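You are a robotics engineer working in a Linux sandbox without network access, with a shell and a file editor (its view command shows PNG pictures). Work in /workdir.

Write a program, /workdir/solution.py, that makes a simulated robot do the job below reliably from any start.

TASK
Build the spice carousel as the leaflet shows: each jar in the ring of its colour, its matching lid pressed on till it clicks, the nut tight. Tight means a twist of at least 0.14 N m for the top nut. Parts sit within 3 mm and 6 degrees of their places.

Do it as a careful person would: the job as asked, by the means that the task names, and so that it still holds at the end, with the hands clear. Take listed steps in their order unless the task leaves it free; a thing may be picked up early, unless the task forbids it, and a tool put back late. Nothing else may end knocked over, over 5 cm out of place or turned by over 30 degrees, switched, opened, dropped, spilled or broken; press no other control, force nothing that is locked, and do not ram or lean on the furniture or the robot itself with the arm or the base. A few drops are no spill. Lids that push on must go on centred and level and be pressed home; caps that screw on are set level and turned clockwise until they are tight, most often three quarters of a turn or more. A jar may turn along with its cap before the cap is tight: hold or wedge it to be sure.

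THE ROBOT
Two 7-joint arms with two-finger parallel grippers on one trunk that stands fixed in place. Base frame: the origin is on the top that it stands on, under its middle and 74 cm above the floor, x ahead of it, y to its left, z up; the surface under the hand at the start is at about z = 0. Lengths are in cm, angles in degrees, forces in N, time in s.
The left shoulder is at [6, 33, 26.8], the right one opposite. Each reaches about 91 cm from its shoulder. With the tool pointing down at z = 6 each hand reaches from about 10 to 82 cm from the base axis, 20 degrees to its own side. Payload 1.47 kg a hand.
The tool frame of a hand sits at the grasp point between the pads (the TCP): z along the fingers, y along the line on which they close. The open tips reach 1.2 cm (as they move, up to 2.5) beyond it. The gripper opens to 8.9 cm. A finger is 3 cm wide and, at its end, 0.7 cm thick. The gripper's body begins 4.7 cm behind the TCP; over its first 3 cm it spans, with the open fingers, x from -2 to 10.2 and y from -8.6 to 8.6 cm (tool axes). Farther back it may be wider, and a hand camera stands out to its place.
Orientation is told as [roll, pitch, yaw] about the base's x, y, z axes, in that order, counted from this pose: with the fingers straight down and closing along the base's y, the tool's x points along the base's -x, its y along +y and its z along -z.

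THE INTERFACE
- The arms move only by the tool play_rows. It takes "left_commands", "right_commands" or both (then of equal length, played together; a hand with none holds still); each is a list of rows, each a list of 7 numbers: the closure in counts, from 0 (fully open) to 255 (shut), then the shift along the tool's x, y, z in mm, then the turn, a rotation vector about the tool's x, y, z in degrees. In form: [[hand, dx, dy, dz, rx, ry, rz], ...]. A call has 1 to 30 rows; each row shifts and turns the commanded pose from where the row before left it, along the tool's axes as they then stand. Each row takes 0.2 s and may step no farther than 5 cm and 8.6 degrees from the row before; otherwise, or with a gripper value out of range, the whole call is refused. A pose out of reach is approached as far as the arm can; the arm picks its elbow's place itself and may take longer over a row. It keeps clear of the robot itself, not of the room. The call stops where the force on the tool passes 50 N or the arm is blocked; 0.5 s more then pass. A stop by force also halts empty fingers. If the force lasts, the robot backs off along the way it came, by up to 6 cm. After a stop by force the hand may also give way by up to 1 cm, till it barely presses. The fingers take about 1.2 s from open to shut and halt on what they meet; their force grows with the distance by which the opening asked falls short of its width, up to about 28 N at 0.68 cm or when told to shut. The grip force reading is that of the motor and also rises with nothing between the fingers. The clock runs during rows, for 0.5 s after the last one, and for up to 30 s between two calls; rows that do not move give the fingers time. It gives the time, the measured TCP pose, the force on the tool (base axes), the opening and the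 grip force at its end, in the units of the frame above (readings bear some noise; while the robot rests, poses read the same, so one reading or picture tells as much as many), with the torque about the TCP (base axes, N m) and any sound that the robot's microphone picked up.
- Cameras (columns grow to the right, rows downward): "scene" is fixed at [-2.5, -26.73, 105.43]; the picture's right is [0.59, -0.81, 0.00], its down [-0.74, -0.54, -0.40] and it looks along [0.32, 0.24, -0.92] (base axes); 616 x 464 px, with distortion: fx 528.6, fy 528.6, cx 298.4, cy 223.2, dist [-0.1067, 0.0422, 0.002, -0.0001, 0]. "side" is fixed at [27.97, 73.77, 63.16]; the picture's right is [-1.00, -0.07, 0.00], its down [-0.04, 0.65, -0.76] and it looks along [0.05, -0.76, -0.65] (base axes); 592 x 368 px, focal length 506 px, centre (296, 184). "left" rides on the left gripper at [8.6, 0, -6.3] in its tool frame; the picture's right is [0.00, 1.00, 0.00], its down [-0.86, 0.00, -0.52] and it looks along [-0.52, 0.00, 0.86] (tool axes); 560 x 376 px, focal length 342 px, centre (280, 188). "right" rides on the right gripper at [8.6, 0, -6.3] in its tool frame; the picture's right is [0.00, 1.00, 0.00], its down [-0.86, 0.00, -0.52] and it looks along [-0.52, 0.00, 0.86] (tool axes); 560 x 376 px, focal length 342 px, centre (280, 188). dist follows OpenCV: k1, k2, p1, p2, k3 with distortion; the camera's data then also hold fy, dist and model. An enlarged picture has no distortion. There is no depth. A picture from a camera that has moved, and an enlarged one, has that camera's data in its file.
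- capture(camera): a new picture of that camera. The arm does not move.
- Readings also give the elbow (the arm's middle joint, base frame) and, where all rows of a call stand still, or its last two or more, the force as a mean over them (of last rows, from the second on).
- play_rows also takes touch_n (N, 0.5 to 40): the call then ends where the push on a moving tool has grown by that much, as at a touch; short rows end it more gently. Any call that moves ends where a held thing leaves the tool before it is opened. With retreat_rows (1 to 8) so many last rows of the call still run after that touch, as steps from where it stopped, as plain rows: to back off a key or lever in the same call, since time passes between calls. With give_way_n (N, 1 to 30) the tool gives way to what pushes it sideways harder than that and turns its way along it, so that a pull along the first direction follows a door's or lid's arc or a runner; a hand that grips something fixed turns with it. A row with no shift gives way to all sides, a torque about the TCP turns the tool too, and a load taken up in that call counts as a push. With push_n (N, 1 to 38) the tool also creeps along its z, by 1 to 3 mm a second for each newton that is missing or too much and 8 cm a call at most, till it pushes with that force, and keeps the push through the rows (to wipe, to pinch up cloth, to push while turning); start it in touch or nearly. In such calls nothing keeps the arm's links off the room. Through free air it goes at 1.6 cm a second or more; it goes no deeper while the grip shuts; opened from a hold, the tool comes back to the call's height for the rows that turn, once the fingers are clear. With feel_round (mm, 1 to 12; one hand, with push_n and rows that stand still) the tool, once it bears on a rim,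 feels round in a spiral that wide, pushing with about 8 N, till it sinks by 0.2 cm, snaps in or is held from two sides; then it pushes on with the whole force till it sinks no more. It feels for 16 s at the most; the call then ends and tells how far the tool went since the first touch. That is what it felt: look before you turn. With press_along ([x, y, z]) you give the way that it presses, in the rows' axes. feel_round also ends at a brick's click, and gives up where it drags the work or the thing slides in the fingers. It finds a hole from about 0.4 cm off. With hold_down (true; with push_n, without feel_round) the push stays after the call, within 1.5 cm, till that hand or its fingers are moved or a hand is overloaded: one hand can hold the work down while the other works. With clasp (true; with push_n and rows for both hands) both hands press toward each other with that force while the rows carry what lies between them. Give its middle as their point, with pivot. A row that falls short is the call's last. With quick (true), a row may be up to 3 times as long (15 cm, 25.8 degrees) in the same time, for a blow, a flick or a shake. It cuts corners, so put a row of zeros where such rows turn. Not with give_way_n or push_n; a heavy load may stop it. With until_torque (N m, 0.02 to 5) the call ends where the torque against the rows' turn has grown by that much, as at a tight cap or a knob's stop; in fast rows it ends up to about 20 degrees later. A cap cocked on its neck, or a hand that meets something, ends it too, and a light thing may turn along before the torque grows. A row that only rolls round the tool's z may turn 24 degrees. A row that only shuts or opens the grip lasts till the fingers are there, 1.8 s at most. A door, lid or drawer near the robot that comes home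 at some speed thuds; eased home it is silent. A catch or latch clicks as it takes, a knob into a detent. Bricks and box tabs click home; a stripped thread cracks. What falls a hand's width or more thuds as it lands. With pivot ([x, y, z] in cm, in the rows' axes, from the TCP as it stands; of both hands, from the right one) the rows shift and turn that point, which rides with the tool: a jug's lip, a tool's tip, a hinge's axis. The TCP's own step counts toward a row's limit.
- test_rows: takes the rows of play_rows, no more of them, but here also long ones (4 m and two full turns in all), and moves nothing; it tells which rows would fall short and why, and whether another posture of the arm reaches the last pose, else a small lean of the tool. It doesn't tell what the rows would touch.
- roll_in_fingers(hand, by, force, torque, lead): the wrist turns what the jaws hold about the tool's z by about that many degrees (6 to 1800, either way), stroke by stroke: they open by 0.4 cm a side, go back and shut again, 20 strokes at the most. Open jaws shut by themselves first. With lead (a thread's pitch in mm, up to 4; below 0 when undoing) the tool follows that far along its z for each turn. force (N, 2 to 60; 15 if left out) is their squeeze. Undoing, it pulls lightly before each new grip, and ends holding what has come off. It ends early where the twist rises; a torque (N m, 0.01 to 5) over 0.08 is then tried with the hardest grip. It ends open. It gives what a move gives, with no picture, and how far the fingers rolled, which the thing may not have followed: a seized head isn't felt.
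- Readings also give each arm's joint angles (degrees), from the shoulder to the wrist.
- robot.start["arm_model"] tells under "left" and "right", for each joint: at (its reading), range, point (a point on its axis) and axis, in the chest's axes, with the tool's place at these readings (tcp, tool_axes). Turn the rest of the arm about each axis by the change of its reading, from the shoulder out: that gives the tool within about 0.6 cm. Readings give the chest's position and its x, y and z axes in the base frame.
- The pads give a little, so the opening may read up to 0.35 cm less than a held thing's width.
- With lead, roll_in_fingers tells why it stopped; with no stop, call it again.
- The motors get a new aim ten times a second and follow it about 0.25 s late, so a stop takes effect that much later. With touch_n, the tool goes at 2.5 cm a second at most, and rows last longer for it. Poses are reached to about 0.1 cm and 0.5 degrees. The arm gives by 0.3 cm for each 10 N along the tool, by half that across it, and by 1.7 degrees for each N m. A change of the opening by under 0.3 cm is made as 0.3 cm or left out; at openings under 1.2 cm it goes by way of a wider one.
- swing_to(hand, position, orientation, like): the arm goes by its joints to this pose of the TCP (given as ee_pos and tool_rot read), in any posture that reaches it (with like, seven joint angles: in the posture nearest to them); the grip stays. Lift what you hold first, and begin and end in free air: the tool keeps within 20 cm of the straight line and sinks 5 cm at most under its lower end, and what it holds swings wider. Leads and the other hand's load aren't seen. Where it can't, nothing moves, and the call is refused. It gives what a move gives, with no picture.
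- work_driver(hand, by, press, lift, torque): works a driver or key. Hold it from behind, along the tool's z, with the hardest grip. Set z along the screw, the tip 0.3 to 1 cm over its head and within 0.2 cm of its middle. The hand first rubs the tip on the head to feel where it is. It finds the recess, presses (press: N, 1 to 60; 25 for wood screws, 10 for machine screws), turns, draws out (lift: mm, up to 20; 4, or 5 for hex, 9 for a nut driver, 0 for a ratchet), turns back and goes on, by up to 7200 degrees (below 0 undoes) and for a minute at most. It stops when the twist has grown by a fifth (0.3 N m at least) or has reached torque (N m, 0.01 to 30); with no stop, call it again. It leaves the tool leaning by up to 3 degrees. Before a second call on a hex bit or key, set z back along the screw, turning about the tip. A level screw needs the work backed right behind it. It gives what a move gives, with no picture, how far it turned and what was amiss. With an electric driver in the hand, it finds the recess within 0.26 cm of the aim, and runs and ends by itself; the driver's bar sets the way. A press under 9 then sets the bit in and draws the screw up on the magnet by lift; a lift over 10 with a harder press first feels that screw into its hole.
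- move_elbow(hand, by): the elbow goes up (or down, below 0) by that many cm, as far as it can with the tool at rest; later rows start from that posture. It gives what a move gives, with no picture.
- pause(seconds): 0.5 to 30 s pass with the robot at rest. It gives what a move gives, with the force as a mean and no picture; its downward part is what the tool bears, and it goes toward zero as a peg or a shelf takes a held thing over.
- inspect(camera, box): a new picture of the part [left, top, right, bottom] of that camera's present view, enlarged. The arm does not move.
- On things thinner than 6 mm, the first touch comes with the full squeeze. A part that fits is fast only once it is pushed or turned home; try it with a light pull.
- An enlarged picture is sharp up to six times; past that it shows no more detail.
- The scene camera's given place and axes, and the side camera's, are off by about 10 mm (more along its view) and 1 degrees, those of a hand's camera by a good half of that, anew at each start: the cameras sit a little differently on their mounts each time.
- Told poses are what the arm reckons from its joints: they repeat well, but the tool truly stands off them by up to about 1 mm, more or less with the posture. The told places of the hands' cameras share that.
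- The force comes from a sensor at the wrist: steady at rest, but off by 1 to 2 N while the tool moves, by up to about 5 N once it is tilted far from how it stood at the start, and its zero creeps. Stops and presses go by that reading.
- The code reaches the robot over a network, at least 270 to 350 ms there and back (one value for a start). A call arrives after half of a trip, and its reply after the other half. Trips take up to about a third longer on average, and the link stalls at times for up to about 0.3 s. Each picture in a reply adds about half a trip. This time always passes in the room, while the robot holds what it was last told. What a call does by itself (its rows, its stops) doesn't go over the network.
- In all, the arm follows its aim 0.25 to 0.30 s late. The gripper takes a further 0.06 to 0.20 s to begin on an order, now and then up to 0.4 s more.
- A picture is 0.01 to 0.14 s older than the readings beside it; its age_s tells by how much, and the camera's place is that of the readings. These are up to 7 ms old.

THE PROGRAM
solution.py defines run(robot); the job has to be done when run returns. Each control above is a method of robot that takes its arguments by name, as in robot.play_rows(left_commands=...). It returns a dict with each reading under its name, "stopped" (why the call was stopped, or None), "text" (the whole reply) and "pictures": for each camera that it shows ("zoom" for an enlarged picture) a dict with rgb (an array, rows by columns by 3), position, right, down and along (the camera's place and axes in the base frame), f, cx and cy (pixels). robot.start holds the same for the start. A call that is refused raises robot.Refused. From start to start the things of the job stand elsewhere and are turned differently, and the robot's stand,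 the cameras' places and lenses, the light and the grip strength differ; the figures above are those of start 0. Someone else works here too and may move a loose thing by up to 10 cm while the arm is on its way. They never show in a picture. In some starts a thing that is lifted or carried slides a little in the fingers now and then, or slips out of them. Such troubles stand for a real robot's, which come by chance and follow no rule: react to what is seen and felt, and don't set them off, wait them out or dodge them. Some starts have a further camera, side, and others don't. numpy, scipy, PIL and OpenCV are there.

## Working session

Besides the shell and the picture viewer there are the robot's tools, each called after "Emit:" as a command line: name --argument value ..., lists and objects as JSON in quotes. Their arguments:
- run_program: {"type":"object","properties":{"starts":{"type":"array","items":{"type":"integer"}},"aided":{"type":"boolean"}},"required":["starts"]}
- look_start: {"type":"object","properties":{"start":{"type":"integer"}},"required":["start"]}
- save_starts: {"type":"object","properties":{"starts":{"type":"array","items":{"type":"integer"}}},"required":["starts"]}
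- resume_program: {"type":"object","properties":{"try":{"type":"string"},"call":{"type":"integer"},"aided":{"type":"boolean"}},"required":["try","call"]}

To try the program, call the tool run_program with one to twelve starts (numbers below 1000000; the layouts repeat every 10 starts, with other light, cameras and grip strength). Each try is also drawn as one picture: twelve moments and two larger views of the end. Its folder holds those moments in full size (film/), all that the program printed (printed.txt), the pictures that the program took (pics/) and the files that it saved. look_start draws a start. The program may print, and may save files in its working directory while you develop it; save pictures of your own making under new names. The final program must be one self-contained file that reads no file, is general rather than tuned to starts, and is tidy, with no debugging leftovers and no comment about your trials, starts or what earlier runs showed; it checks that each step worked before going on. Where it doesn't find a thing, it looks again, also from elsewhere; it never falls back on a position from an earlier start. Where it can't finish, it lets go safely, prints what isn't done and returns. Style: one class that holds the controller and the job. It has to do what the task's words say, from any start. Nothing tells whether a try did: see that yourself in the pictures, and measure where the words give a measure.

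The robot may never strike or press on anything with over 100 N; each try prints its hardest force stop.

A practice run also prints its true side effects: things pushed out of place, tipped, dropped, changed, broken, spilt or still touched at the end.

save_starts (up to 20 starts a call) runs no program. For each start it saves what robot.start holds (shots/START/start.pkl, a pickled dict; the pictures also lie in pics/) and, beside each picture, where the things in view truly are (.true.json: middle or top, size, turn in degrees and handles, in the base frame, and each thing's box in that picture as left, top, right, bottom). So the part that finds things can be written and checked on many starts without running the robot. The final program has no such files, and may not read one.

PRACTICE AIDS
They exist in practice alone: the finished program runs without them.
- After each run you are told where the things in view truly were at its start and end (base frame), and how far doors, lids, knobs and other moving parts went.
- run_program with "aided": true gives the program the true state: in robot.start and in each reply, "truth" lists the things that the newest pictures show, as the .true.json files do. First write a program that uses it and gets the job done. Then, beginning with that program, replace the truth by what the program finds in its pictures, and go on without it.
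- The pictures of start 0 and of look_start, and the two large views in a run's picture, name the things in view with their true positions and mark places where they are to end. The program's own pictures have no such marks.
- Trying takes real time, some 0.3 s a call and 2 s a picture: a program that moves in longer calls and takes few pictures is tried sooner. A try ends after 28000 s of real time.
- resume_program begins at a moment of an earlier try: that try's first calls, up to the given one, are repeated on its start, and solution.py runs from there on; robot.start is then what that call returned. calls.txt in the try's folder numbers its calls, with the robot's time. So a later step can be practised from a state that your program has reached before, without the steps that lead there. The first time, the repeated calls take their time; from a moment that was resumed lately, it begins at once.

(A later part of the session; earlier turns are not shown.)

View /tmp/p73.png

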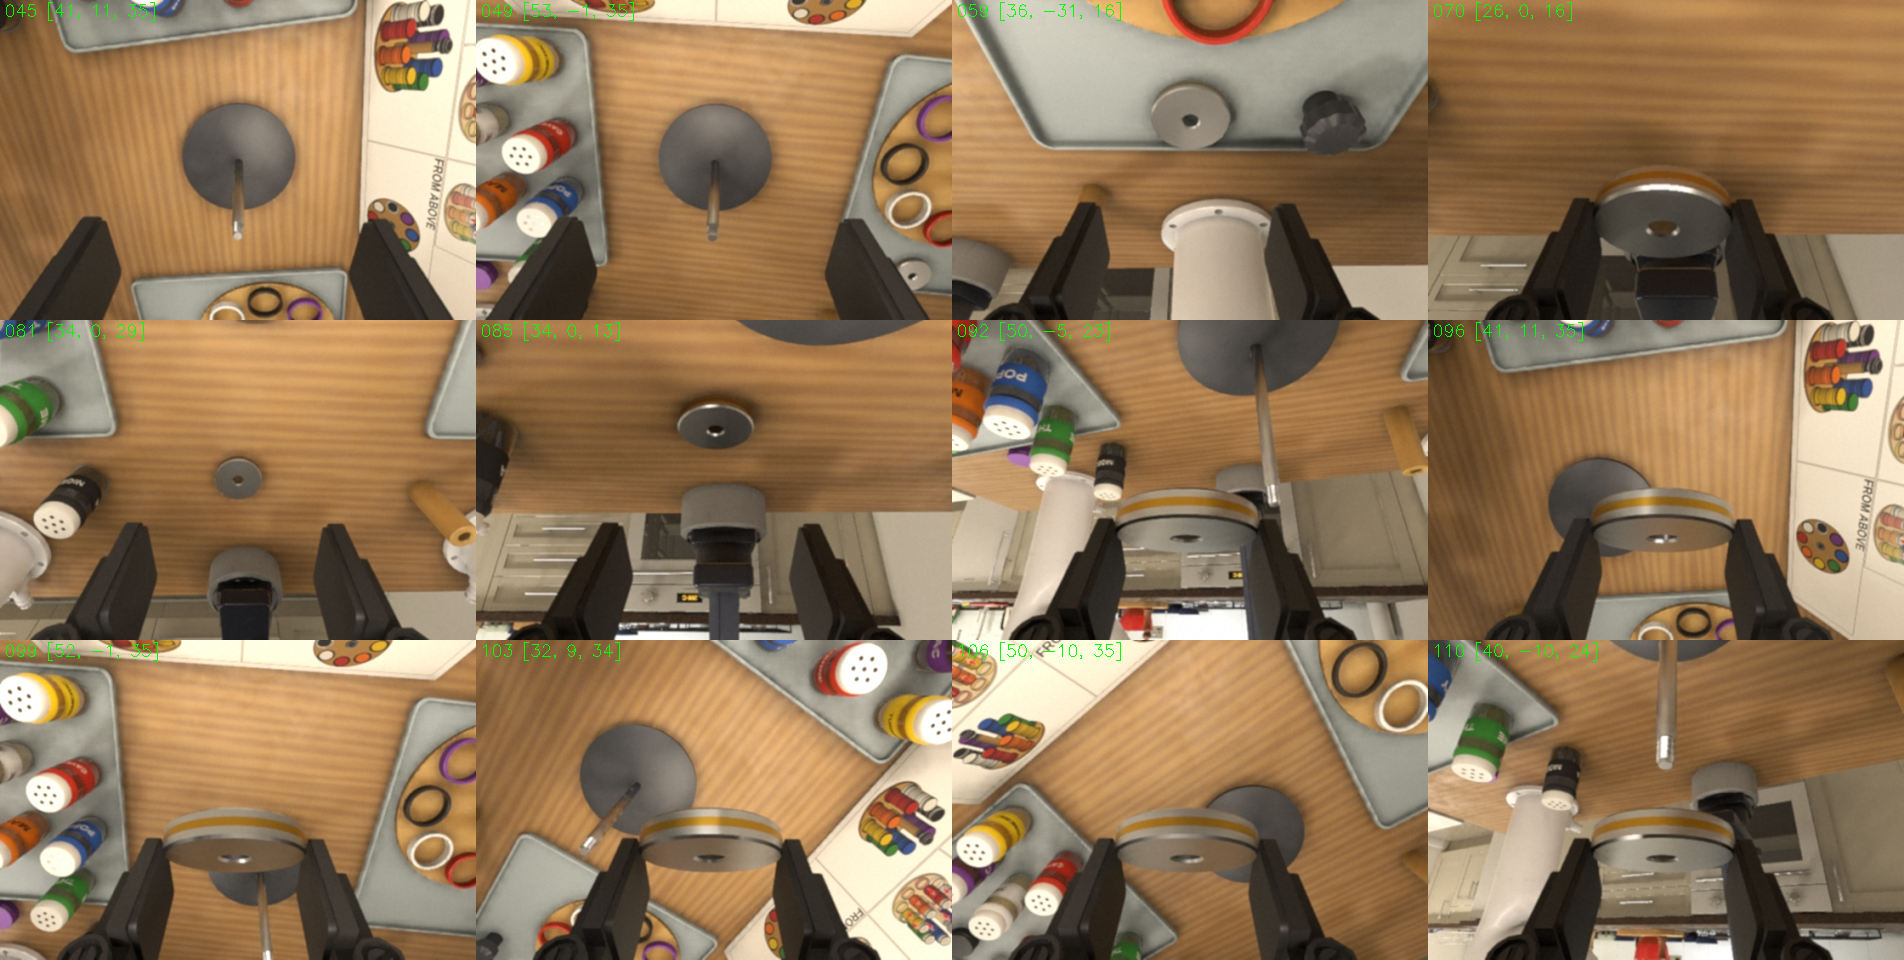

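Emit:
run_program --starts '[1084,2085,3086,4087,5088,6089,7090,8091,9092,10093,11094,12095]' --aided false

```text
start 1084: the program ran to its end; ended at 1217 s after 556 calls; force stops 0; side effects: none; picture: runs/027_start1084/film.png
truly, at the start (base frame, cm): carousel foot middle [41.4, -14.3, 8.4], turned 84.0 degrees; thrust washer middle [23.2, -33.9, 0.9], turned -67.0 degrees; spice turntable middle [40.0, -37.5, 2.4], turned -88.0 degrees; bamboo sleeve middle [16.0, -34.3, 4.2], turned 135.0 degrees; cayenne jar middle [41.4, 7.1, 4.4], turned -90.0 degrees; mace jar middle [31.7, 0.6, 4.0], turned 3.0 degrees; turmeric jar middle [49.0, 7.1, 4.4], turned -90.0 degrees; thyme jar middle [10.8, 4.8, 4.0], turned 125.0 degrees; poppy jar middle [35.4, 11.0, 4.4], turned -173.0 degrees; sumac jar middle [49.0, 14.7, 4.4], turned -90.0 degrees; nigella jar middle [11.0, 12.6, 4.0], turned 39.0 degrees; sesame jar middle [41.4, 14.7, 4.4], turned -90.0 degrees; top nut middle [24.2, -45.5, 2.2], turned -88.0 degrees; red jar lid middle [33.8, 22.3, 1.2], turned -90.0 degrees; orange jar lid middle [49.0, 29.9, 1.2], turned -90.0 degrees; yellow jar lid middle [41.4, 22.3, 1.2], turned -90.0 degrees
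truly, at the end (base frame, cm): thrust washer middle [41.4, -14.3, 2.3], turned -108.0 degrees; spice turntable middle [41.4, -14.4, 4.8], turned -85.0 degrees; bamboo sleeve middle [41.4, -14.3, 11.0], turned 130.0 degrees; cayenne jar middle [33.1, -15.1, 7.6], turned -114.0 degrees; mace jar middle [36.0, -20.6, 7.6], turned -54.0 degrees; turmeric jar middle [42.1, -22.7, 7.6], turned -44.0 degrees; thyme jar middle [47.9, -19.8, 7.6], turned -135.0 degrees; poppy jar middle [49.8, -13.7, 7.6], turned -126.0 degrees; sumac jar middle [46.8, -8.1, 7.6], turned 126.0 degrees; nigella jar middle [40.8, -6.2, 7.6], turned 85.0 degrees; sesame jar middle [35.2, -9.0, 7.6], turned -139.0 degrees; top nut middle [41.4, -14.3, 17.1], turned -75.0 degrees; red jar lid middle [33.1, -15.1, 11.4], turned -34.0 degrees; orange jar lid middle [36.0, -20.6, 11.4], turned -9.0 degrees; yellow jar lid middle [42.1, -22.7, 11.4], turned -48.0 degrees; green jar lid middle [47.9, -19.8, 11.4], turned -42.0 degrees
Trying again, as the red jar slipped out of the fingers.
The carousel is built.

start 2085: the program ran to its end; ended at 1174 s after 505 calls; force stops 0; side effects: none; picture: runs/027_start2085/film.png
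truly, at the start (base frame, cm): carousel foot middle [37.8, -8.6, 8.4], turned 170.0 degrees; thrust washer middle [22.5, -32.9, 0.9], turned -92.0 degrees; spice turntable middle [37.8, -41.8, 2.4], turned -92.0 degrees; bamboo sleeve middle [21.7, -39.6, 4.6], turned -81.0 degrees; cayenne jar middle [41.4, 7.1, 4.4], turned -90.0 degrees; mace jar middle [33.0, 15.8, 4.4], turned -155.0 degrees; turmeric jar middle [49.1, 5.5, 4.4], turned -87.0 degrees; thyme jar middle [25.9, 6.4, 4.4], turned 1.0 degrees; poppy jar middle [32.2, 7.6, 4.4], turned 178.0 degrees; sumac jar middle [48.8, 12.0, 4.4], turned -26.0 degrees; nigella jar middle [17.7, 17.7, 4.0], turned -95.0 degrees; sesame jar middle [41.4, 14.7, 4.4], turned -90.0 degrees; top nut middle [21.5, -48.6, 2.2], turned -92.0 degrees; red jar lid middle [33.8, 22.3, 1.2], turned -90.0 degrees; orange jar lid middle [49.0, 29.9, 1.2], turned -90.0 degrees; yellow jar lid middle [42.4, 22.2, 1.2], turned 125.0 degrees
truly, at the end (base frame, cm): carousel foot middle [37.8, -8.6, 8.4], turned 170.0 degrees; thrust washer middle [37.8, -8.6, 2.3], turned -93.0 degrees; spice turntable middle [37.8, -8.6, 4.8], turned -94.0 degrees; bamboo sleeve middle [37.8, -8.6, 11.0], turned -78.0 degrees; cayenne jar middle [29.6, -8.1, 7.6], turned -96.0 degrees; mace jar middle [31.5, -14.0, 7.6], turned -111.0 degrees; turmeric jar middle [37.2, -17.0, 7.6], turned -40.0 degrees; thyme jar middle [43.3, -15.0, 7.6], turned 22.0 degrees; poppy jar middle [46.2, -9.3, 7.6], turned -140.0 degrees; sumac jar middle [44.1, -3.2, 7.6], turned -176.0 degrees; nigella jar middle [38.3, -0.3, 7.6], turned -56.0 degrees; sesame jar middle [32.4, -2.4, 7.6], turned -138.0 degrees; top nut middle [37.8, -8.6, 17.1], turned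 -90.0 degrees; red jar lid middle [29.6, -8.1, 11.4], turned -111.0 degrees; orange jar lid middle [31.5, -14.0, 11.4], turned -24.0 degrees; yellow jar lid middle [37.2, -17.0, 11.4], turned 132.0 degrees
The carousel is built.

start 3086: the program ran to its end; ended at 1254 s after 551 calls; force stops 0; side effects: none; picture: runs/027_start3086/film.png
truly, at the start (base frame, cm): carousel foot middle [41.8, -14.2, 8.4], turned -176.0 degrees; thrust washer middle [16.2, -26.6, 0.5], turned -52.0 degrees; spice turntable middle [41.4, -38.0, 2.4], turned -90.0 degrees; bamboo sleeve middle [15.1, -40.3, 4.2], turned -13.0 degrees; cayenne jar middle [43.0, 0.5, 4.0], turned 72.0 degrees; mace jar middle [28.3, 0.5, 4.0], turned 49.0 degrees; turmeric jar middle [49.0, 7.1, 4.4], turned -90.0 degrees; thyme jar middle [30.0, 21.4, 4.4], turned 83.0 degrees; poppy jar middle [32.8, 14.5, 4.4], turned 51.0 degrees; sumac jar middle [49.0, 14.7, 4.4], turned -90.0 degrees; nigella jar middle [15.7, 8.1, 4.0], turned -29.0 degrees; sesame jar middle [40.0, 9.1, 4.4], turned 101.0 degrees; top nut middle [25.4, -45.5, 2.2], turned -90.0 degrees; red jar lid middle [37.0, 23.1, 1.2], turned 1.0 degrees; orange jar lid middle [49.0, 29.9, 1.2], turned -90.0 degrees; yellow jar lid middle [42.2, 15.7, 1.2], turned -86.0 degrees
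truly, at the end (base frame, cm): carousel foot middle [41.8, -14.2, 8.4], turned -177.0 degrees; spice turntable middle [41.8, -14.3, 4.8], turned -91.0 degrees; bamboo sleeve middle [41.8, -14.3, 11.0], turned -20.0 degrees; cayenne jar middle [33.4, -14.1, 7.6], turned 50.0 degrees; mace jar middle [35.8, -20.0, 7.6], turned 82.0 degrees; turmeric jar middle [41.6, -22.6, 7.6], turned 178.0 degrees; thyme jar middle [47.5, -20.3, 7.6], turned 130.0 degrees; poppy jar middle [50.1, -14.5, 7.6], turned 88.0 degrees; sumac jar middle [47.8, -8.5, 7.6], turned 131.0 degrees; nigella jar middle [42.0, -6.1, 7.6], turned 7.0 degrees; sesame jar middle [36.2, -8.3, 7.6], turned 173.0 degrees; top nut middle [41.8, -14.2, 17.1], turned -83.0 degrees; red jar lid middle [33.4, -14.1, 11.4], turned -57.0 degrees; orange jar lid middle [35.8, -20.0, 11.4], turned -32.0 degrees; yellow jar lid middle [41.6, -22.6, 11.4], turned -49.0 degrees; green jar lid middle [47.5, -20.3, 11.4], turned -75.0 degrees
Trying again, as the yellow jar is not where it was.
The carousel is built.

start 4087: the program ran to its end; ended at 1262 s after 548 calls; force stops 0; side effects: none; picture: runs/027_start4087/film.png
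truly, at the start (base frame, cm): carousel foot middle [32.2, -10.3, 8.4], turned 124.0 degrees; thrust washer middle [25.2, -33.5, 0.9], turned 77.0 degrees; spice turntable middle [41.4, -38.0, 2.4], turned -90.0 degrees; bamboo sleeve middle [14.7, -28.1, 4.2], turned 140.0 degrees; cayenne jar middle [41.4, 7.1, 4.4], turned -90.0 degrees; mace jar middle [33.8, 14.7, 4.4], turned -90.0 degrees; turmeric jar middle [49.0, 7.1, 4.4], turned -90.0 degrees; thyme jar middle [25.9, 22.3, 4.4], turned 47.0 degrees; poppy jar middle [34.5, 5.6, 4.4], turned -152.0 degrees; sumac jar middle [49.0, 14.7, 4.4], turned -90.0 degrees; nigella jar middle [12.1, 5.3, 4.0], turned 57.0 degrees; sesame jar middle [41.4, 14.7, 4.4], turned -90.0 degrees; top nut middle [25.4, -45.5, 2.2], turned -90.0 degrees; red jar lid middle [33.8, 22.3, 1.2], turned -90.0 degrees; orange jar lid middle [49.0, 29.9, 1.2], turned -90.0 degrees; yellow jar lid middle [41.4, 22.3, 1.2], turned -90.0 degrees
truly, at the end (base frame, cm): carousel foot middle [32.2, -10.3, 8.4], turned 124.0 degrees; spice turntable middle [32.2, -10.4, 4.8], turned -85.0 degrees; bamboo sleeve middle [32.2, -10.4, 11.0], turned 140.0 degrees; cayenne jar middle [23.9, -11.1, 7.6], turned -85.0 degrees; mace jar middle [26.9, -16.8, 7.6], turned -41.0 degrees; turmeric jar middle [32.9, -18.7, 7.6], turned -41.0 degrees; thyme jar middle [38.6, -15.8, 7.6], turned 103.0 degrees; poppy jar middle [40.6, -9.7, 7.6], turned -125.0 degrees; sumac jar middle [37.7, -4.1, 7.6], turned 137.0 degrees; nigella jar middle [31.6, -2.2, 7.6], turned 98.0 degrees; sesame jar middle [25.9, -5.0, 7.6], turned -12.0 degrees; top nut middle [32.2, -10.3, 17.1], turned -84.0 degrees; red jar lid middle [23.9, -11.1, 11.4], turned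 -168.0 degrees; orange jar lid middle [26.9, -16.8, 11.4], turned -27.0 degrees; yellow jar lid middle [32.9, -18.7, 11.4], turned -49.0 degrees; green jar lid middle [38.6, -15.8, 11.4], turned -32.0 degrees
The carousel is built.

start 5088: the program ran to its end; ended at 1181 s after 524 calls; force stops 0; side effects: none; picture: runs/027_start5088/film.png
truly, at the start (base frame, cm): carousel foot middle [34.8, -13.8, 8.4], turned 57.0 degrees; thrust washer middle [25.3, -31.4, 0.9], turned -89.0 degrees; spice turntable middle [41.1, -39.3, 2.4], turned -89.0 degrees; bamboo sleeve middle [24.4, -42.6, 4.6], turned 174.0 degrees; cayenne jar middle [41.4, 7.1, 4.4], turned -90.0 degrees; mace jar middle [35.3, 13.5, 4.4], turned 18.0 degrees; turmeric jar middle [38.2, 0.5, 4.0], turned -163.0 degrees; thyme jar middle [28.4, 15.3, 4.4], turned 88.0 degrees; poppy jar middle [33.8, 7.1, 4.4], turned -90.0 degrees; sumac jar middle [49.0, 14.7, 4.4], turned -90.0 degrees; nigella jar middle [15.0, 7.2, 4.0], turned -121.0 degrees; sesame jar middle [41.4, 14.7, 4.4], turned -90.0 degrees; top nut middle [25.2, -47.1, 2.2], turned -89.0 degrees; red jar lid middle [37.9, 23.9, 1.2], turned 91.0 degrees; orange jar lid middle [49.0, 29.9, 1.2], turned -90.0 degrees; yellow jar lid middle [47.1, 21.5, 1.2], turned -124.0 degrees
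truly, at the end (base frame, cm): carousel foot middle [34.8, -13.8, 8.4], turned 57.0 degrees; spice turntable middle [34.8, -13.9, 4.8], turned -91.0 degrees; bamboo sleeve middle [34.8, -13.9, 11.0], turned 174.0 degrees; cayenne jar middle [26.6, -13.8, 7.6], turned -93.0 degrees; mace jar middle [28.9, -19.7, 7.6], turned 61.0 degrees; turmeric jar middle [34.7, -22.2, 7.6], turned -122.0 degrees; thyme jar middle [40.6, -19.9, 7.6], turned 139.0 degrees; poppy jar middle [43.2, -14.0, 7.6], turned -49.0 degrees; sumac jar middle [40.8, -8.1, 7.6], turned 132.0 degrees; nigella jar middle [34.9, -5.6, 7.6], turned -79.0 degrees; sesame jar middle [29.1, -7.9, 7.6], turned -144.0 degrees; top nut middle [34.8, -13.8, 17.1], turned -84.0 degrees; red jar lid middle [26.6, -13.8, 11.4], turned 130.0 degrees; orange jar lid middle [28.9, -19.7, 11.4], turned -33.0 degrees; yellow jar lid middle [34.7, -22.2, 11.4], turned -86.0 degrees; green jar lid middle [40.6, -19.9, 11.4], turned -110.0 degrees
The carousel is built.

start 6089: the program ran to its end; ended at 1288 s after 580 calls; force stops 0; side effects: none; picture: runs/027_start6089/film.png
truly, at the start (base frame, cm): carousel foot middle [34.5, -13.2, 8.4], turned 85.0 degrees; thrust washer middle [23.8, -35.0, 0.9], turned -121.0 degrees; spice turntable middle [40.8, -42.4, 2.4], turned -88.0 degrees; bamboo sleeve middle [27.1, -45.2, 4.6], turned -85.0 degrees; cayenne jar middle [48.4, -4.4, 4.0], turned 148.0 degrees; mace jar middle [33.8, 9.7, 4.4], turned -90.0 degrees; turmeric jar middle [49.4, 3.2, 4.4], turned -120.0 degrees; thyme jar middle [9.1, 10.6, 4.0], turned -104.0 degrees; poppy jar middle [36.6, 2.5, 4.4], turned -141.0 degrees; sumac jar middle [49.0, 9.7,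 4.4], turned -90.0 degrees; nigella jar middle [15.9, 0.8, 4.0], turned 76.0 degrees; sesame jar middle [42.5, 11.7, 4.4], turned -103.0 degrees; top nut middle [25.2, -50.6, 2.2], turned -88.0 degrees; red jar lid middle [33.8, 17.3, 1.2], turned -90.0 degrees; orange jar lid middle [49.0, 24.9, 1.2], turned -90.0 degrees; yellow jar lid middle [41.3, 18.4, 1.2], turned -170.0 degrees
truly, at the end (base frame, cm): thrust washer middle [34.5, -13.3, 2.3], turned -129.0 degrees; spice turntable middle [34.6, -13.3, 4.8], turned -70.0 degrees; bamboo sleeve middle [34.6, -13.2, 11.0], turned -85.0 degrees; cayenne jar middle [26.7, -16.2, 7.6], turned 170.0 degrees; mace jar middle [31.0, -20.7, 7.6], turned -43.0 degrees; turmeric jar middle [37.4, -21.1, 7.6], turned -71.0 degrees; thyme jar middle [42.1, -16.9, 7.6], turned 77.0 degrees; poppy jar middle [42.4, -10.5, 7.6], turned 71.0 degrees; sumac jar middle [38.2, -5.7, 7.6], turned -28.0 degrees; nigella jar middle [31.8, -5.5, 7.6], turned 92.0 degrees; sesame jar middle [27.1, -9.8, 7.6], turned -149.0 degrees; top nut middle [34.5, -13.2, 17.1], turned -82.0 degrees; red jar lid middle [26.7, -16.2, 11.4], turned -89.0 degrees; orange jar lid middle [31.0, -20.7, 11.4], turned -17.0 degrees; yellow jar lid middle [37.4, -21.1, 11.4], turned -112.0 degrees; green jar lid middle [42.1, -16.9, 11.4], turned -51.0 degrees
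Trying again, as the fingers missed the nut.
Trying again, as the green jar slipped out of the fingers.
The carousel is built.

start 7090: the program ran to its end; ended at 1230 s after 562 calls; force stops 0; side effects: none; picture: runs/027_start7090/film.png
truly, at the start (base frame, cm): carousel foot middle [39.9, -11.7, 8.4], turned -7.0 degrees; thrust washer middle [24.8, -33.3, 0.9], turned 152.0 degrees; spice turntable middle [41.4, -38.0, 2.4], turned -90.0 degrees; bamboo sleeve middle [16.9, -37.0, 4.2], turned 164.0 degrees; cayenne jar middle [42.0, 15.4, 4.4], turned 90.0 degrees; mace jar middle [33.8, 14.7, 4.4], turned -90.0 degrees; turmeric jar middle [49.5, 5.5, 4.4], turned -97.0 degrees; thyme jar middle [9.4, 23.6, 4.0], turned -93.0 degrees; poppy jar middle [34.8, 7.9, 4.4], turned 1.0 degrees; sumac jar middle [49.9, 11.7, 4.4], turned 83.0 degrees; nigella jar middle [13.3, 4.9, 4.0], turned -7.0 degrees; sesame jar middle [33.8, 0.4, 4.0], turned 113.0 degrees; top nut middle [25.4, -45.5, 2.2], turned -90.0 degrees; red jar lid middle [33.8, 22.3, 1.2], turned -90.0 degrees; orange jar lid middle [49.0, 29.9, 1.2], turned -90.0 degrees; yellow jar lid middle [41.4, 22.3, 1.2], turned -90.0 degrees
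truly, at the end (base frame, cm): carousel foot middle [39.8, -11.7, 8.4], turned -7.0 degrees; thrust washer middle [39.9, -11.8, 2.3], turned 145.0 degrees; spice turntable middle [39.9, -11.8, 4.8], turned -91.0 degrees; bamboo sleeve middle [39.9, -11.8, 11.0], turned 165.0 degrees; cayenne jar middle [31.6, -11.5, 7.6], turned 90.0 degrees; mace jar middle [33.9, -17.6, 7.6], turned -62.0 degrees; turmeric jar middle [39.7, -20.2, 7.6], turned -46.0 degrees; thyme jar middle [45.7, -17.9, 7.6], turned -32.0 degrees; poppy jar middle [48.2, -12.1, 7.6], turned 48.0 degrees; sumac jar middle [45.9, -6.1, 7.6], turned -59.0 degrees; nigella jar middle [40.0, -3.6, 7.6], turned 39.0 degrees; sesame jar middle [34.2, -5.8, 7.6], turned 62.0 degrees; top nut middle [39.8, -11.7, 17.1], turned -83.0 degrees; red jar lid middle [31.6, -11.5, 11.4], turned -54.0 degrees; orange jar lid middle [33.9, -17.6, 11.4], turned -32.0 degrees; yellow jar lid middle [39.7, -20.2, 11.4], turned -55.0 degrees
The carousel is built.

start 8091: the program ran to its end; ended at 1210 s after 532 calls; force stops 0; side effects: none; picture: runs/027_start8091/film.png
truly, at the start (base frame, cm): carousel foot middle [34.9, -15.0, 8.4], turned 111.0 degrees; thrust washer middle [7.6, -44.8, 0.5], turned -179.0 degrees; spice turntable middle [36.4, -43.0, 2.4], turned -90.0 degrees; bamboo sleeve middle [19.2, -41.7, 4.6], turned -106.0 degrees; cayenne jar middle [36.4, 2.1, 4.4], turned -90.0 degrees; mace jar middle [28.8, 9.7, 4.4], turned -90.0 degrees; turmeric jar middle [44.0, 2.1, 4.4], turned -90.0 degrees; thyme jar middle [20.7, 12.7, 4.4], turned 156.0 degrees; poppy jar middle [28.8, 2.1, 4.4], turned -90.0 degrees; sumac jar middle [44.0, 9.7, 4.4], turned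 -90.0 degrees; nigella jar middle [9.9, 11.2, 4.0], turned 5.0 degrees; sesame jar middle [36.4, 9.7, 4.4], turned -90.0 degrees; top nut middle [20.4, -50.5, 2.2], turned -90.0 degrees; red jar lid middle [28.8, 17.3, 1.2], turned -90.0 degrees; orange jar lid middle [44.0, 24.9, 1.2], turned -90.0 degrees; yellow jar lid middle [36.4, 17.3, 1.2], turned -90.0 degrees
truly, at the end (base frame, cm): carousel foot middle [34.9, -15.0, 8.4], turned 111.0 degrees; thrust washer middle [34.9, -15.1, 2.3], turned -118.0 degrees; spice turntable middle [34.9, -15.1, 4.8], turned -87.0 degrees; bamboo sleeve middle [34.9, -15.1, 11.0], turned -105.0 degrees; cayenne jar middle [26.6, -15.5, 7.6], turned -111.0 degrees; mace jar middle [29.5, -21.2, 7.6], turned -41.0 degrees; turmeric jar middle [35.4, -23.5, 7.6], turned -37.0 degrees; thyme jar middle [41.1, -20.7, 7.6], turned -155.0 degrees; poppy jar middle [43.2, -14.7, 7.6], turned 139.0 degrees; sumac jar middle [40.5, -8.9, 7.6], turned -52.0 degrees; nigella jar middle [34.5, -6.9, 7.6], turned 53.0 degrees; sesame jar middle [28.8, -9.6, 7.6], turned -17.0 degrees; top nut middle [34.9, -15.0, 17.1], turned -86.0 degrees; red jar lid middle [26.6, -15.5, 11.4], turned -163.0 degrees; orange jar lid middle [29.5, -21.2, 11.4], turned -72.0 degrees; yellow jar lid middle [35.4, -23.5, 11.4], turned -73.0 degrees
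The carousel is built.

start 9092: the program ran to its end; ended at 574 s after 327 calls; force stops 0; side effects: none; picture: runs/027_start9092/film.png
truly, at the start (base frame, cm): carousel foot middle [36.2, -11.8, 8.4], turned 98.0 degrees; thrust washer middle [18.3, -32.5, 0.9], turned -96.0 degrees; spice turntable middle [32.9, -42.3, 2.4], turned -96.0 degrees; bamboo sleeve middle [17.0, -40.6, 4.6], turned -96.0 degrees; cayenne jar middle [36.4, 7.1, 4.4], turned -90.0 degrees; mace jar middle [28.8, 14.7, 4.4], turned -90.0 degrees; turmeric jar middle [42.8, 0.3, 4.0], turned 64.0 degrees; thyme jar middle [12.8, 9.2, 4.0], turned 36.0 degrees; poppy jar middle [28.8, 7.1, 4.4], turned -90.0 degrees; sumac jar middle [44.0, 14.7, 4.4], turned -90.0 degrees; nigella jar middle [21.4, 10.6, 4.4], turned -19.0 degrees; sesame jar middle [37.1, 13.6, 4.4], turned 125.0 degrees; top nut middle [16.2, -48.0, 2.2], turned -96.0 degrees; red jar lid middle [28.8, 22.3, 1.2], turned -90.0 degrees; orange jar lid middle [44.0, 29.9, 1.2], turned -90.0 degrees; yellow jar lid middle [35.3, 22.9, 1.2], turned -157.0 degrees
truly, at the end (base frame, cm): carousel foot middle [36.2, -11.7, 8.4], turned 99.0 degrees; thrust washer middle [36.1, -11.8, 2.3], turned -94.0 degrees; spice turntable middle [36.1, -11.7, 4.8], turned -110.0 degrees; bamboo sleeve middle [36.1, -11.8, 11.0], turned -96.0 degrees; cayenne jar middle [36.4, 7.1, 4.4], turned -90.0 degrees; mace jar middle [28.8, 14.7, 4.4], turned -90.0 degrees; turmeric jar middle [42.8, 0.3, 4.0], turned 64.0 degrees; thyme jar middle [12.8, 9.2, 4.0], turned 36.0 degrees; poppy jar middle [28.8, 7.1, 4.4], turned -90.0 degrees; sumac jar middle [44.0, 14.7, 4.4], turned -90.0 degrees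; nigella jar middle [21.4, 10.6, 4.4], turned -19.0 degrees; sesame jar middle [37.1, 13.6, 4.4], turned 125.0 degrees; top nut middle [35.9, -11.1, 17.9], turned -99.0 degrees; red jar lid middle [28.8, 22.3, 1.2], turned -90.0 degrees; orange jar lid middle [44.0, 29.9, 1.2], turned -90.0 degrees; yellow jar lid middle [35.3, 22.9, 1.2], turned -157.0 degrees
Trying again, as the nut would not go into its place.
Trying again, as the nut is not where it was.
Trying again, as the nut is not where it was.
Leaving it out, as the nut is nowhere to be seen.
Not done: nut, red jar, orange jar, yellow jar, green jar, blue jar, purple jar, black jar, white jar, red lid, orange lid, yellow lid, green lid, blue lid, purple lid, black lid, white lid.

start 10093: the program ran to its end; ended at 1268 s after 553 calls; force stops 0; side effects: none; picture: runs/027_start10093/film.png
truly, at the start (base frame, cm): carousel foot middle [39.1, -1.8, 8.4], turned -59.0 degrees; thrust washer middle [23.4, -30.8, 0.9], turned -164.0 degrees; spice turntable middle [40.0, -32.8, 2.4], turned -92.0 degrees; bamboo sleeve middle [13.8, -21.0, 4.2], turned -137.0 degrees; cayenne jar middle [41.4, 17.1, 4.4], turned -90.0 degrees; mace jar middle [33.8, 24.7, 4.4], turned -90.0 degrees; turmeric jar middle [50.1, 17.8, 4.4], turned 171.0 degrees; thyme jar middle [25.9, 19.6, 4.4], turned 120.0 degrees; poppy jar middle [33.8, 17.1, 4.4], turned -90.0 degrees; sumac jar middle [49.0, 24.7, 4.4], turned -90.0 degrees; nigella jar middle [16.0, 17.9, 4.0], turned 111.0 degrees; sesame jar middle [42.8, 25.2, 4.4], turned -75.0 degrees; top nut middle [23.7, -39.6, 2.2], turned -92.0 degrees; red jar lid middle [33.8, 32.3, 1.2], turned -90.0 degrees; orange jar lid middle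 [49.0, 39.9, 1.2], turned -90.0 degrees; yellow jar lid middle [41.4, 32.3, 1.2], turned -90.0 degrees
truly, at the end (base frame, cm): carousel foot middle [39.1, -1.8, 8.4], turned -60.0 degrees; spice turntable middle [39.1, -1.9, 4.8], turned -133.0 degrees; bamboo sleeve middle [39.1, -1.9, 11.0], turned -131.0 degrees; cayenne jar middle [33.0, 3.6, 7.6], turned -23.0 degrees; mace jar middle [30.8, -2.2, 7.6], turned -150.0 degrees; turmeric jar middle [33.4, -7.9, 7.6], turned -154.0 degrees; thyme jar middle [39.4, -10.3, 7.6], turned 152.0 degrees; poppy jar middle [45.2, -7.6, 7.6], turned -52.0 degrees; sumac jar middle [47.4, -1.6, 7.6], turned 172.0 degrees; nigella jar middle [44.7, 4.1, 7.6], turned 157.0 degrees; sesame jar middle [38.8, 6.3, 7.6], turned -127.0 degrees; top nut middle [39.1, -1.8, 17.1], turned -88.0 degrees; red jar lid middle [33.0, 3.6, 11.4], turned -128.0 degrees; orange jar lid middle [30.8, -2.2, 11.4], turned -81.0 degrees; yellow jar lid middle [33.4, -7.9, 11.4], turned -49.0 degrees; green jar lid middle [39.4, -10.3, 11.4], turned -82.0 degrees
Trying again, as the fingers met something beside the washer.
The carousel is built.

start 11094: the program ran to its end; ended at 1462 s after 662 calls; force stops 0; side effects: none; picture: runs/027_start11094/film.png
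truly, at the start (base frame, cm): carousel foot middle [41.4, -14.3, 8.4], turned 84.0 degrees; thrust washer middle [23.2, -33.9, 0.9], turned -67.0 degrees; spice turntable middle [40.0, -37.5, 2.4], turned -88.0 degrees; bamboo sleeve middle [16.0, -34.3, 4.2], turned 135.0 degrees; cayenne jar middle [41.4, 7.1, 4.4], turned -90.0 degrees; mace jar middle [31.7, 0.6, 4.0], turned 3.0 degrees; turmeric jar middle [49.0, 7.1, 4.4], turned -90.0 degrees; thyme jar middle [10.8, 4.8, 4.0], turned 125.0 degrees; poppy jar middle [35.4, 11.0, 4.4], turned -173.0 degrees; sumac jar middle [49.0, 14.7, 4.4], turned -90.0 degrees; nigella jar middle [11.0, 12.6, 4.0], turned 39.0 degrees; sesame jar middle [41.4, 14.7, 4.4], turned -90.0 degrees; top nut middle [24.2, -45.5, 2.2], turned -88.0 degrees; red jar lid middle [33.8, 22.3, 1.2], turned -90.0 degrees; orange jar lid middle [49.0, 29.9, 1.2], turned -90.0 degrees; yellow jar lid middle [41.4, 22.3, 1.2], turned -90.0 degrees
truly, at the end (base frame, cm): carousel foot middle [41.9, -7.9, 8.4], turned -165.0 degrees; thrust washer middle [41.9, -7.9, 2.3], turned 44.0 degrees; spice turntable middle [41.9, -7.9, 4.8], turned 42.0 degrees; bamboo sleeve middle [41.8, -7.9, 11.0], turned -95.0 degrees; cayenne jar middle [47.5, -14.1, 7.6], turned -82.0 degrees; mace jar middle [50.2, -8.3, 7.6], turned -87.0 degrees; turmeric jar middle [48.0, -2.2, 7.6], turned -48.0 degrees; thyme jar middle [42.2, 0.3, 7.6], turned 178.0 degrees; poppy jar middle [36.3, -1.8, 7.6], turned -93.0 degrees; sumac jar middle [33.7, -7.5, 7.6], turned -14.0 degrees; nigella jar middle [35.8, -13.5, 7.6], turned -60.0 degrees; sesame jar middle [41.5, -16.2, 7.6], turned -22.0 degrees; top nut middle [41.9, -7.9, 17.1], turned -42.0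 degrees; red jar lid middle [47.5, -14.1, 11.4], turned -38.0 degrees; orange jar lid middle [50.2, -8.3, 11.4], turned -54.0 degrees; yellow jar lid middle [48.0, -2.2, 11.4], turned -43.0 degrees
Trying again, as the nut would not go into its place.
Trying again, as the nut would not go into its place.
Trying again, as the carousel is not to be seen.
Trying again, as the orange jar is not where it was.
The carousel is built.

start 12095: the program ran to its end; ended at 1189 s after 528 calls; force stops 0; side effects: none; picture: runs/027_start12095/film.png
truly, at the start (base frame, cm): carousel foot middle [37.8, -8.6, 8.4], turned 170.0 degrees; thrust washer middle [22.5, -32.9, 0.9], turned -92.0 degrees; spice turntable middle [37.8, -41.8, 2.4], turned -92.0 degrees; bamboo sleeve middle [21.7, -39.6, 4.6], turned -81.0 degrees; cayenne jar middle [41.4, 7.1, 4.4], turned -90.0 degrees; mace jar middle [33.0, 15.8, 4.4], turned -155.0 degrees; turmeric jar middle [49.1, 5.5, 4.4], turned -87.0 degrees; thyme jar middle [25.9, 6.4, 4.4], turned 1.0 degrees; poppy jar middle [32.2, 7.6, 4.4], turned 178.0 degrees; sumac jar middle [48.8, 12.0, 4.4], turned -26.0 degrees; nigella jar middle [17.7, 17.7, 4.0], turned -95.0 degrees; sesame jar middle [41.4, 14.7, 4.4], turned -90.0 degrees; top nut middle [21.5, -48.6, 2.2], turned -92.0 degrees; red jar lid middle [33.8, 22.3, 1.2], turned -90.0 degrees; orange jar lid middle [49.0, 29.9, 1.2], turned -90.0 degrees; yellow jar lid middle [42.4, 22.2, 1.2], turned 125.0 degrees
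truly, at the end (base frame, cm): carousel foot middle [37.7, -8.6, 8.4], turned 168.0 degrees; thrust washer middle [37.7, -8.6, 2.3], turned -91.0 degrees; spice turntable middle [37.8, -8.6, 4.8], turned -87.0 degrees; bamboo sleeve middle [37.8, -8.6, 11.0], turned -83.0 degrees; cayenne jar middle [29.5, -9.1, 7.6], turned -87.0 degrees; mace jar middle [32.2, -14.8, 7.6], turned -107.0 degrees; turmeric jar middle [38.2, -17.0, 7.6], turned -40.0 degrees; thyme jar middle [43.9, -14.3, 7.6], turned 32.0 degrees; poppy jar middle [46.1, -8.3, 7.6], turned 179.0 degrees; sumac jar middle [43.3, -2.5, 7.6], turned -166.0 degrees; nigella jar middle [37.4, -0.4, 7.6], turned -55.0 degrees; sesame jar middle [31.7, -3.1, 7.6], turned -133.0 degrees; top nut middle [37.7, -8.6, 17.1], turned -91.0 degrees; red jar lid middle [29.5, -9.1, 11.4], turned -46.0 degrees; orange jar lid middle [32.2, -14.8, 11.4], turned 0.0 degrees; yellow jar lid middle [38.2, -17.0, 11.4], turned 140.0 degrees
Trying again, as the blue jar is not where it was.
The carousel is built.
```

View /workdir/runs/027_start9092/film.png

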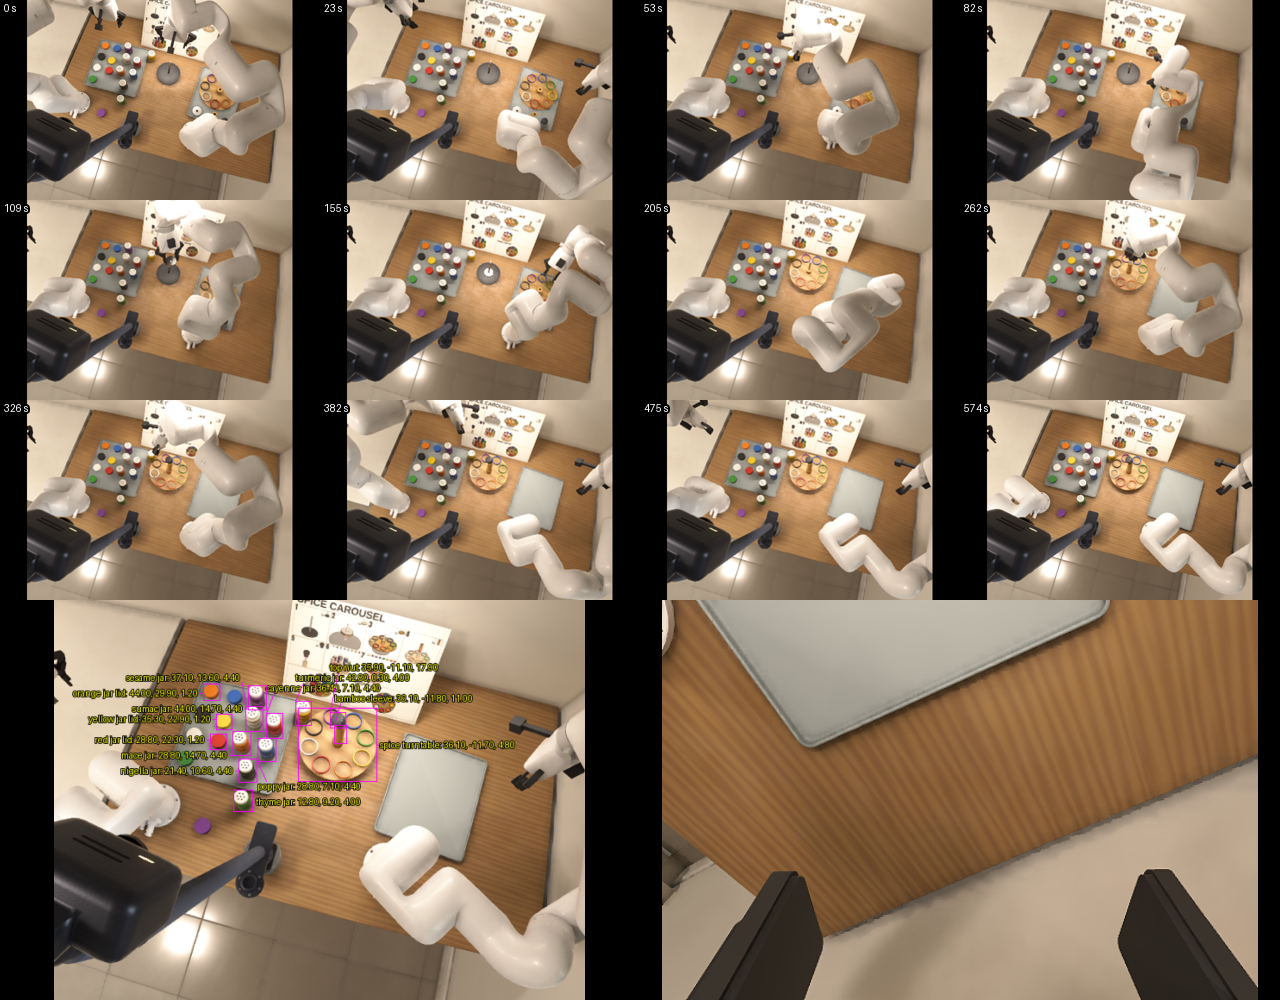

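```bash
cd /workdir && sed -n 1236,1436p solution.py
```

```text
    def lower(self, thing):
        """Lowers the held part till it rests. Where it catches, it feels for the way in."""
        seat, hanging, push = SEATS[thing.kind], self.reading('ft_force')[2], 4
        self.clicked = False
        for _ in range(8):
            entering = thing.pos[2] > seat.entry - 1.5
            depth = min(thing.pos[2] - seat.rest + 1.2, 3.3 if entering else 20.)
            arrived = self.shift(-depth * UP, step=.15 if entering else .5, touch_n=push)
            touched = not arrived or self.reading('ft_force')[2] > hanging + 3
            if touched and thing.pos[2] > seat.rest + seat.play and thing.colour:
                self.sight_held()
            if thing.pos[2] < seat.rest - .8:
                break
            if touched and thing.pos[2] < seat.rest + seat.play:
                return
            if touched and thing.pos[2] < seat.entry - 2.5:
                push += 3
            elif touched:
                caught = thing.pos[2]
                self.play(np.zeros((3, 6)), push_n=8, feel_round=5, press_along=(-UP @ thing.frame).tolist())
                if self.clicked and thing.kind == 'lid':
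                    return
                if thing.pos[2] > caught - .2:
                    break
        raise RuntimeError(f'the {thing.name} would not go into its place')

    def roll(self, by, **options):
        reply = self.call('roll_in_fingers', hand=self.hand, by=by, force=20, lead=np.copysign(1.25, by), **options)
        return max(abs(reply['fingers rolled']), 90)

    def tighten(self, nut):
        """Screws the nut down from the top of the thread, some six turns. If it jams or never bites, it comes off again."""
        self.held, turned, tight = None, 0., False
        while turned < 3300 and not tight:
            turned += self.roll(720, torque=.2)
            tight = 'torque asked for' in self.state['text']
        if tight and turned > 1500:
            self.release(nut, 'fitted')
            return
        while turned > -720:
            turned -= self.roll(-720)
            if self.reading('opening') < GRIPS['nut'].width + .2:
                break
        self.held = nut
        self.set_fingers(0.)
        raise RuntimeError('the nut did not run down its thread')

    def press(self, lid):
        """Presses the lid on till it clicks: first as it is held, then harder with the shut fingertips."""
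        if not self.clicked:
            self.play(np.zeros((10, 6)), push_n=28)
        self.release(lid)
        lid.pos = self.target(lid, SEATS['lid'].rest)
        if not self.clicked:
            self.withdraw()
            self.set_fingers(0.)
            self.guarded(np.r_[lid.pos + (length(lid) + tip_depth(0.) + 1.2) * UP, 0, 0, self.pose()[5]])
            if self.shift(-2 * UP, step=.15, touch_n=3):
                self.lose(lid)
                raise RuntimeError(f'the {lid.name} is not on its jar')
            for force in (30, 38):
                if not self.clicked:
                    self.play(np.zeros((10, 6)), push_n=force)
            if not self.clicked:
                self.shift(-1.8 * UP, step=.1, touch_n=40)
            self.shift(6 * UP, step=1.)
            self.set_fingers(GRIPS['lid'].opening)
        if not self.clicked:
            raise RuntimeError(f'the {lid.name} did not click')
        lid.state = 'fitted'

    def check(self, thing):
        """Makes sure by sight that a part sits in its place."""
        view = self.look()
        if thing.kind == 'washer' or not (self.sight_carousel(view, fresh=True) and self.shows(view, thing)):
            if self.shows(self.find_carousel(), thing) is False:
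                self.lose(thing)
                raise RuntimeError(f'the {thing.name} is not in its place')

    def install(self, thing):
        """Fetches a part and fits it; or else it clears the way for that, or stands the part where it can be taken better."""
        obstacle = self.in_the_way(thing)
        tilt = self.pick(obstacle or thing)
        if obstacle or not upright(thing) or not self.suits(thing.kind, self.hand, tilt):
            self.set_down()
            return
        try:
            self.bring(thing, tilt)
            self.lower(thing)
        except RuntimeError:
            if self.held or apart(thing.pos, self.target(thing, 0.)) > 1.5:
                raise
            # It has slipped out right over its place, so that is where it is looked for first.
            thing.pos, thing.rot = self.target(thing, SEATS[thing.kind].rest), np.eye(3)
            self.things[thing.name] = thing
            if thing.kind in ('nut', 'jar', 'lid'):
                raise
        if thing.kind == 'nut':
            self.tighten(thing)
        elif thing.kind == 'lid':
            self.press(thing)
        else:
            self.release(thing, 'fitted')
        self.things['foot'].state = 'fitted'
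        self.move(backed(self.pose(), max(CRUISE, self.pose()[2] + 4)))
        self.check(thing)

    def in_the_way(self, thing):
        """What stands where the turntable is to go, or the nearest neighbour of a part that can hardly be got at."""
        if thing.kind == 'turntable':
            place, reach = self.base().pos, 11.5
        elif all(stance.cost > 14 for stance in self.grasps(thing)):
            place, reach = footing(thing), 9.
        else:
            return None
        others = [t for t in self.movable() if t is not thing and t.kind != 'turntable']
        near = [t for t in others if apart(footing(t), place) < reach + girth(t)]
        return min(filter(self.grasps, near), key=lambda t: apart(footing(t), place), default=None)

    def recover(self):
        """Brings the hand clear and empty after a step went wrong."""
        for _ in range(4):
            try:
                if self.held and self.held.pos[2] < 17 and apart(self.held.pos, self.base().pos) < 3:
                    self.shift(.4 * UP)
                    if not self.shift((18 - self.held.pos[2]) * UP, step=.5, touch_n=7):
                        self.release(self.held)
                if self.held:
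                    self.set_down()
                self.withdraw()
                return
            except RuntimeError as trouble:
                print(f'Not clear yet, as {trouble}.')
                with suppress(RuntimeError):
                    self.park()

    def fitted(self, name):
        return name in self.things and self.things[name].state == 'fitted'

    def next_part(self, tries):
        """The first part that is missing and still worth a try. Without a jar, the other jars and lids can go on."""
        for name in ORDER:
            if not self.fitted(name) and (not name.endswith('lid') or self.fitted(name[:-3] + 'jar')):
                if tries[name] > 0:
                    return name
                if name in SHAPES:
                    break
        return None

    def assemble(self):
        """Fits one part after the other. Where a step goes wrong, it looks round and tries again."""
        tries, doubts = dict.fromkeys(ORDER, 24), []
        while name := self.next_part(tries):
            name = next((other for other in ORDER if other not in self.things and tries[other] > 0), name)
            tries[name] -= 1
            try:
                if name not in self.things:
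                    self.find(name)
                elif doubts:
                    self.review(doubts.pop())
                else:
                    self.install(self.things[name])
            except LookupError as trouble:
                print(f'Leaving it out, as {trouble}.')
                tries[name] = 0
            except RuntimeError as trouble:
                print(f'Trying again, as {trouble}.')
                doubts = [self.pose()[:3]]
                self.recover()
                if self.held:
                    raise

    def finish(self):
        """Lets go of what is held and takes the hand out of the way."""
        self.recover()
        try:
            if self.held:
                self.shift(-self.pose()[2] * UP, step=.5, touch_n=4)
                self.release(self.held)
                self.withdraw()
            self.park()
        except RuntimeError as trouble:
            print(f'The hand stays where it is, as {trouble}.')

    def run(self):
        try:
            self.survey()
            self.find('foot')
            self.find('turntable')
            self.read_rings()
            self.find_carousel()
            self.assemble()
        except (RuntimeError, LookupError) as trouble:
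            print(f'Giving up, as {trouble}.')
        self.finish()
        missing = [name for name in ORDER if not self.fitted(name)]
        print(f'Not done: {", ".join(missing)}.' if missing else 'The carousel is built.')


def run(robot):
    Carousel(robot).run()
```

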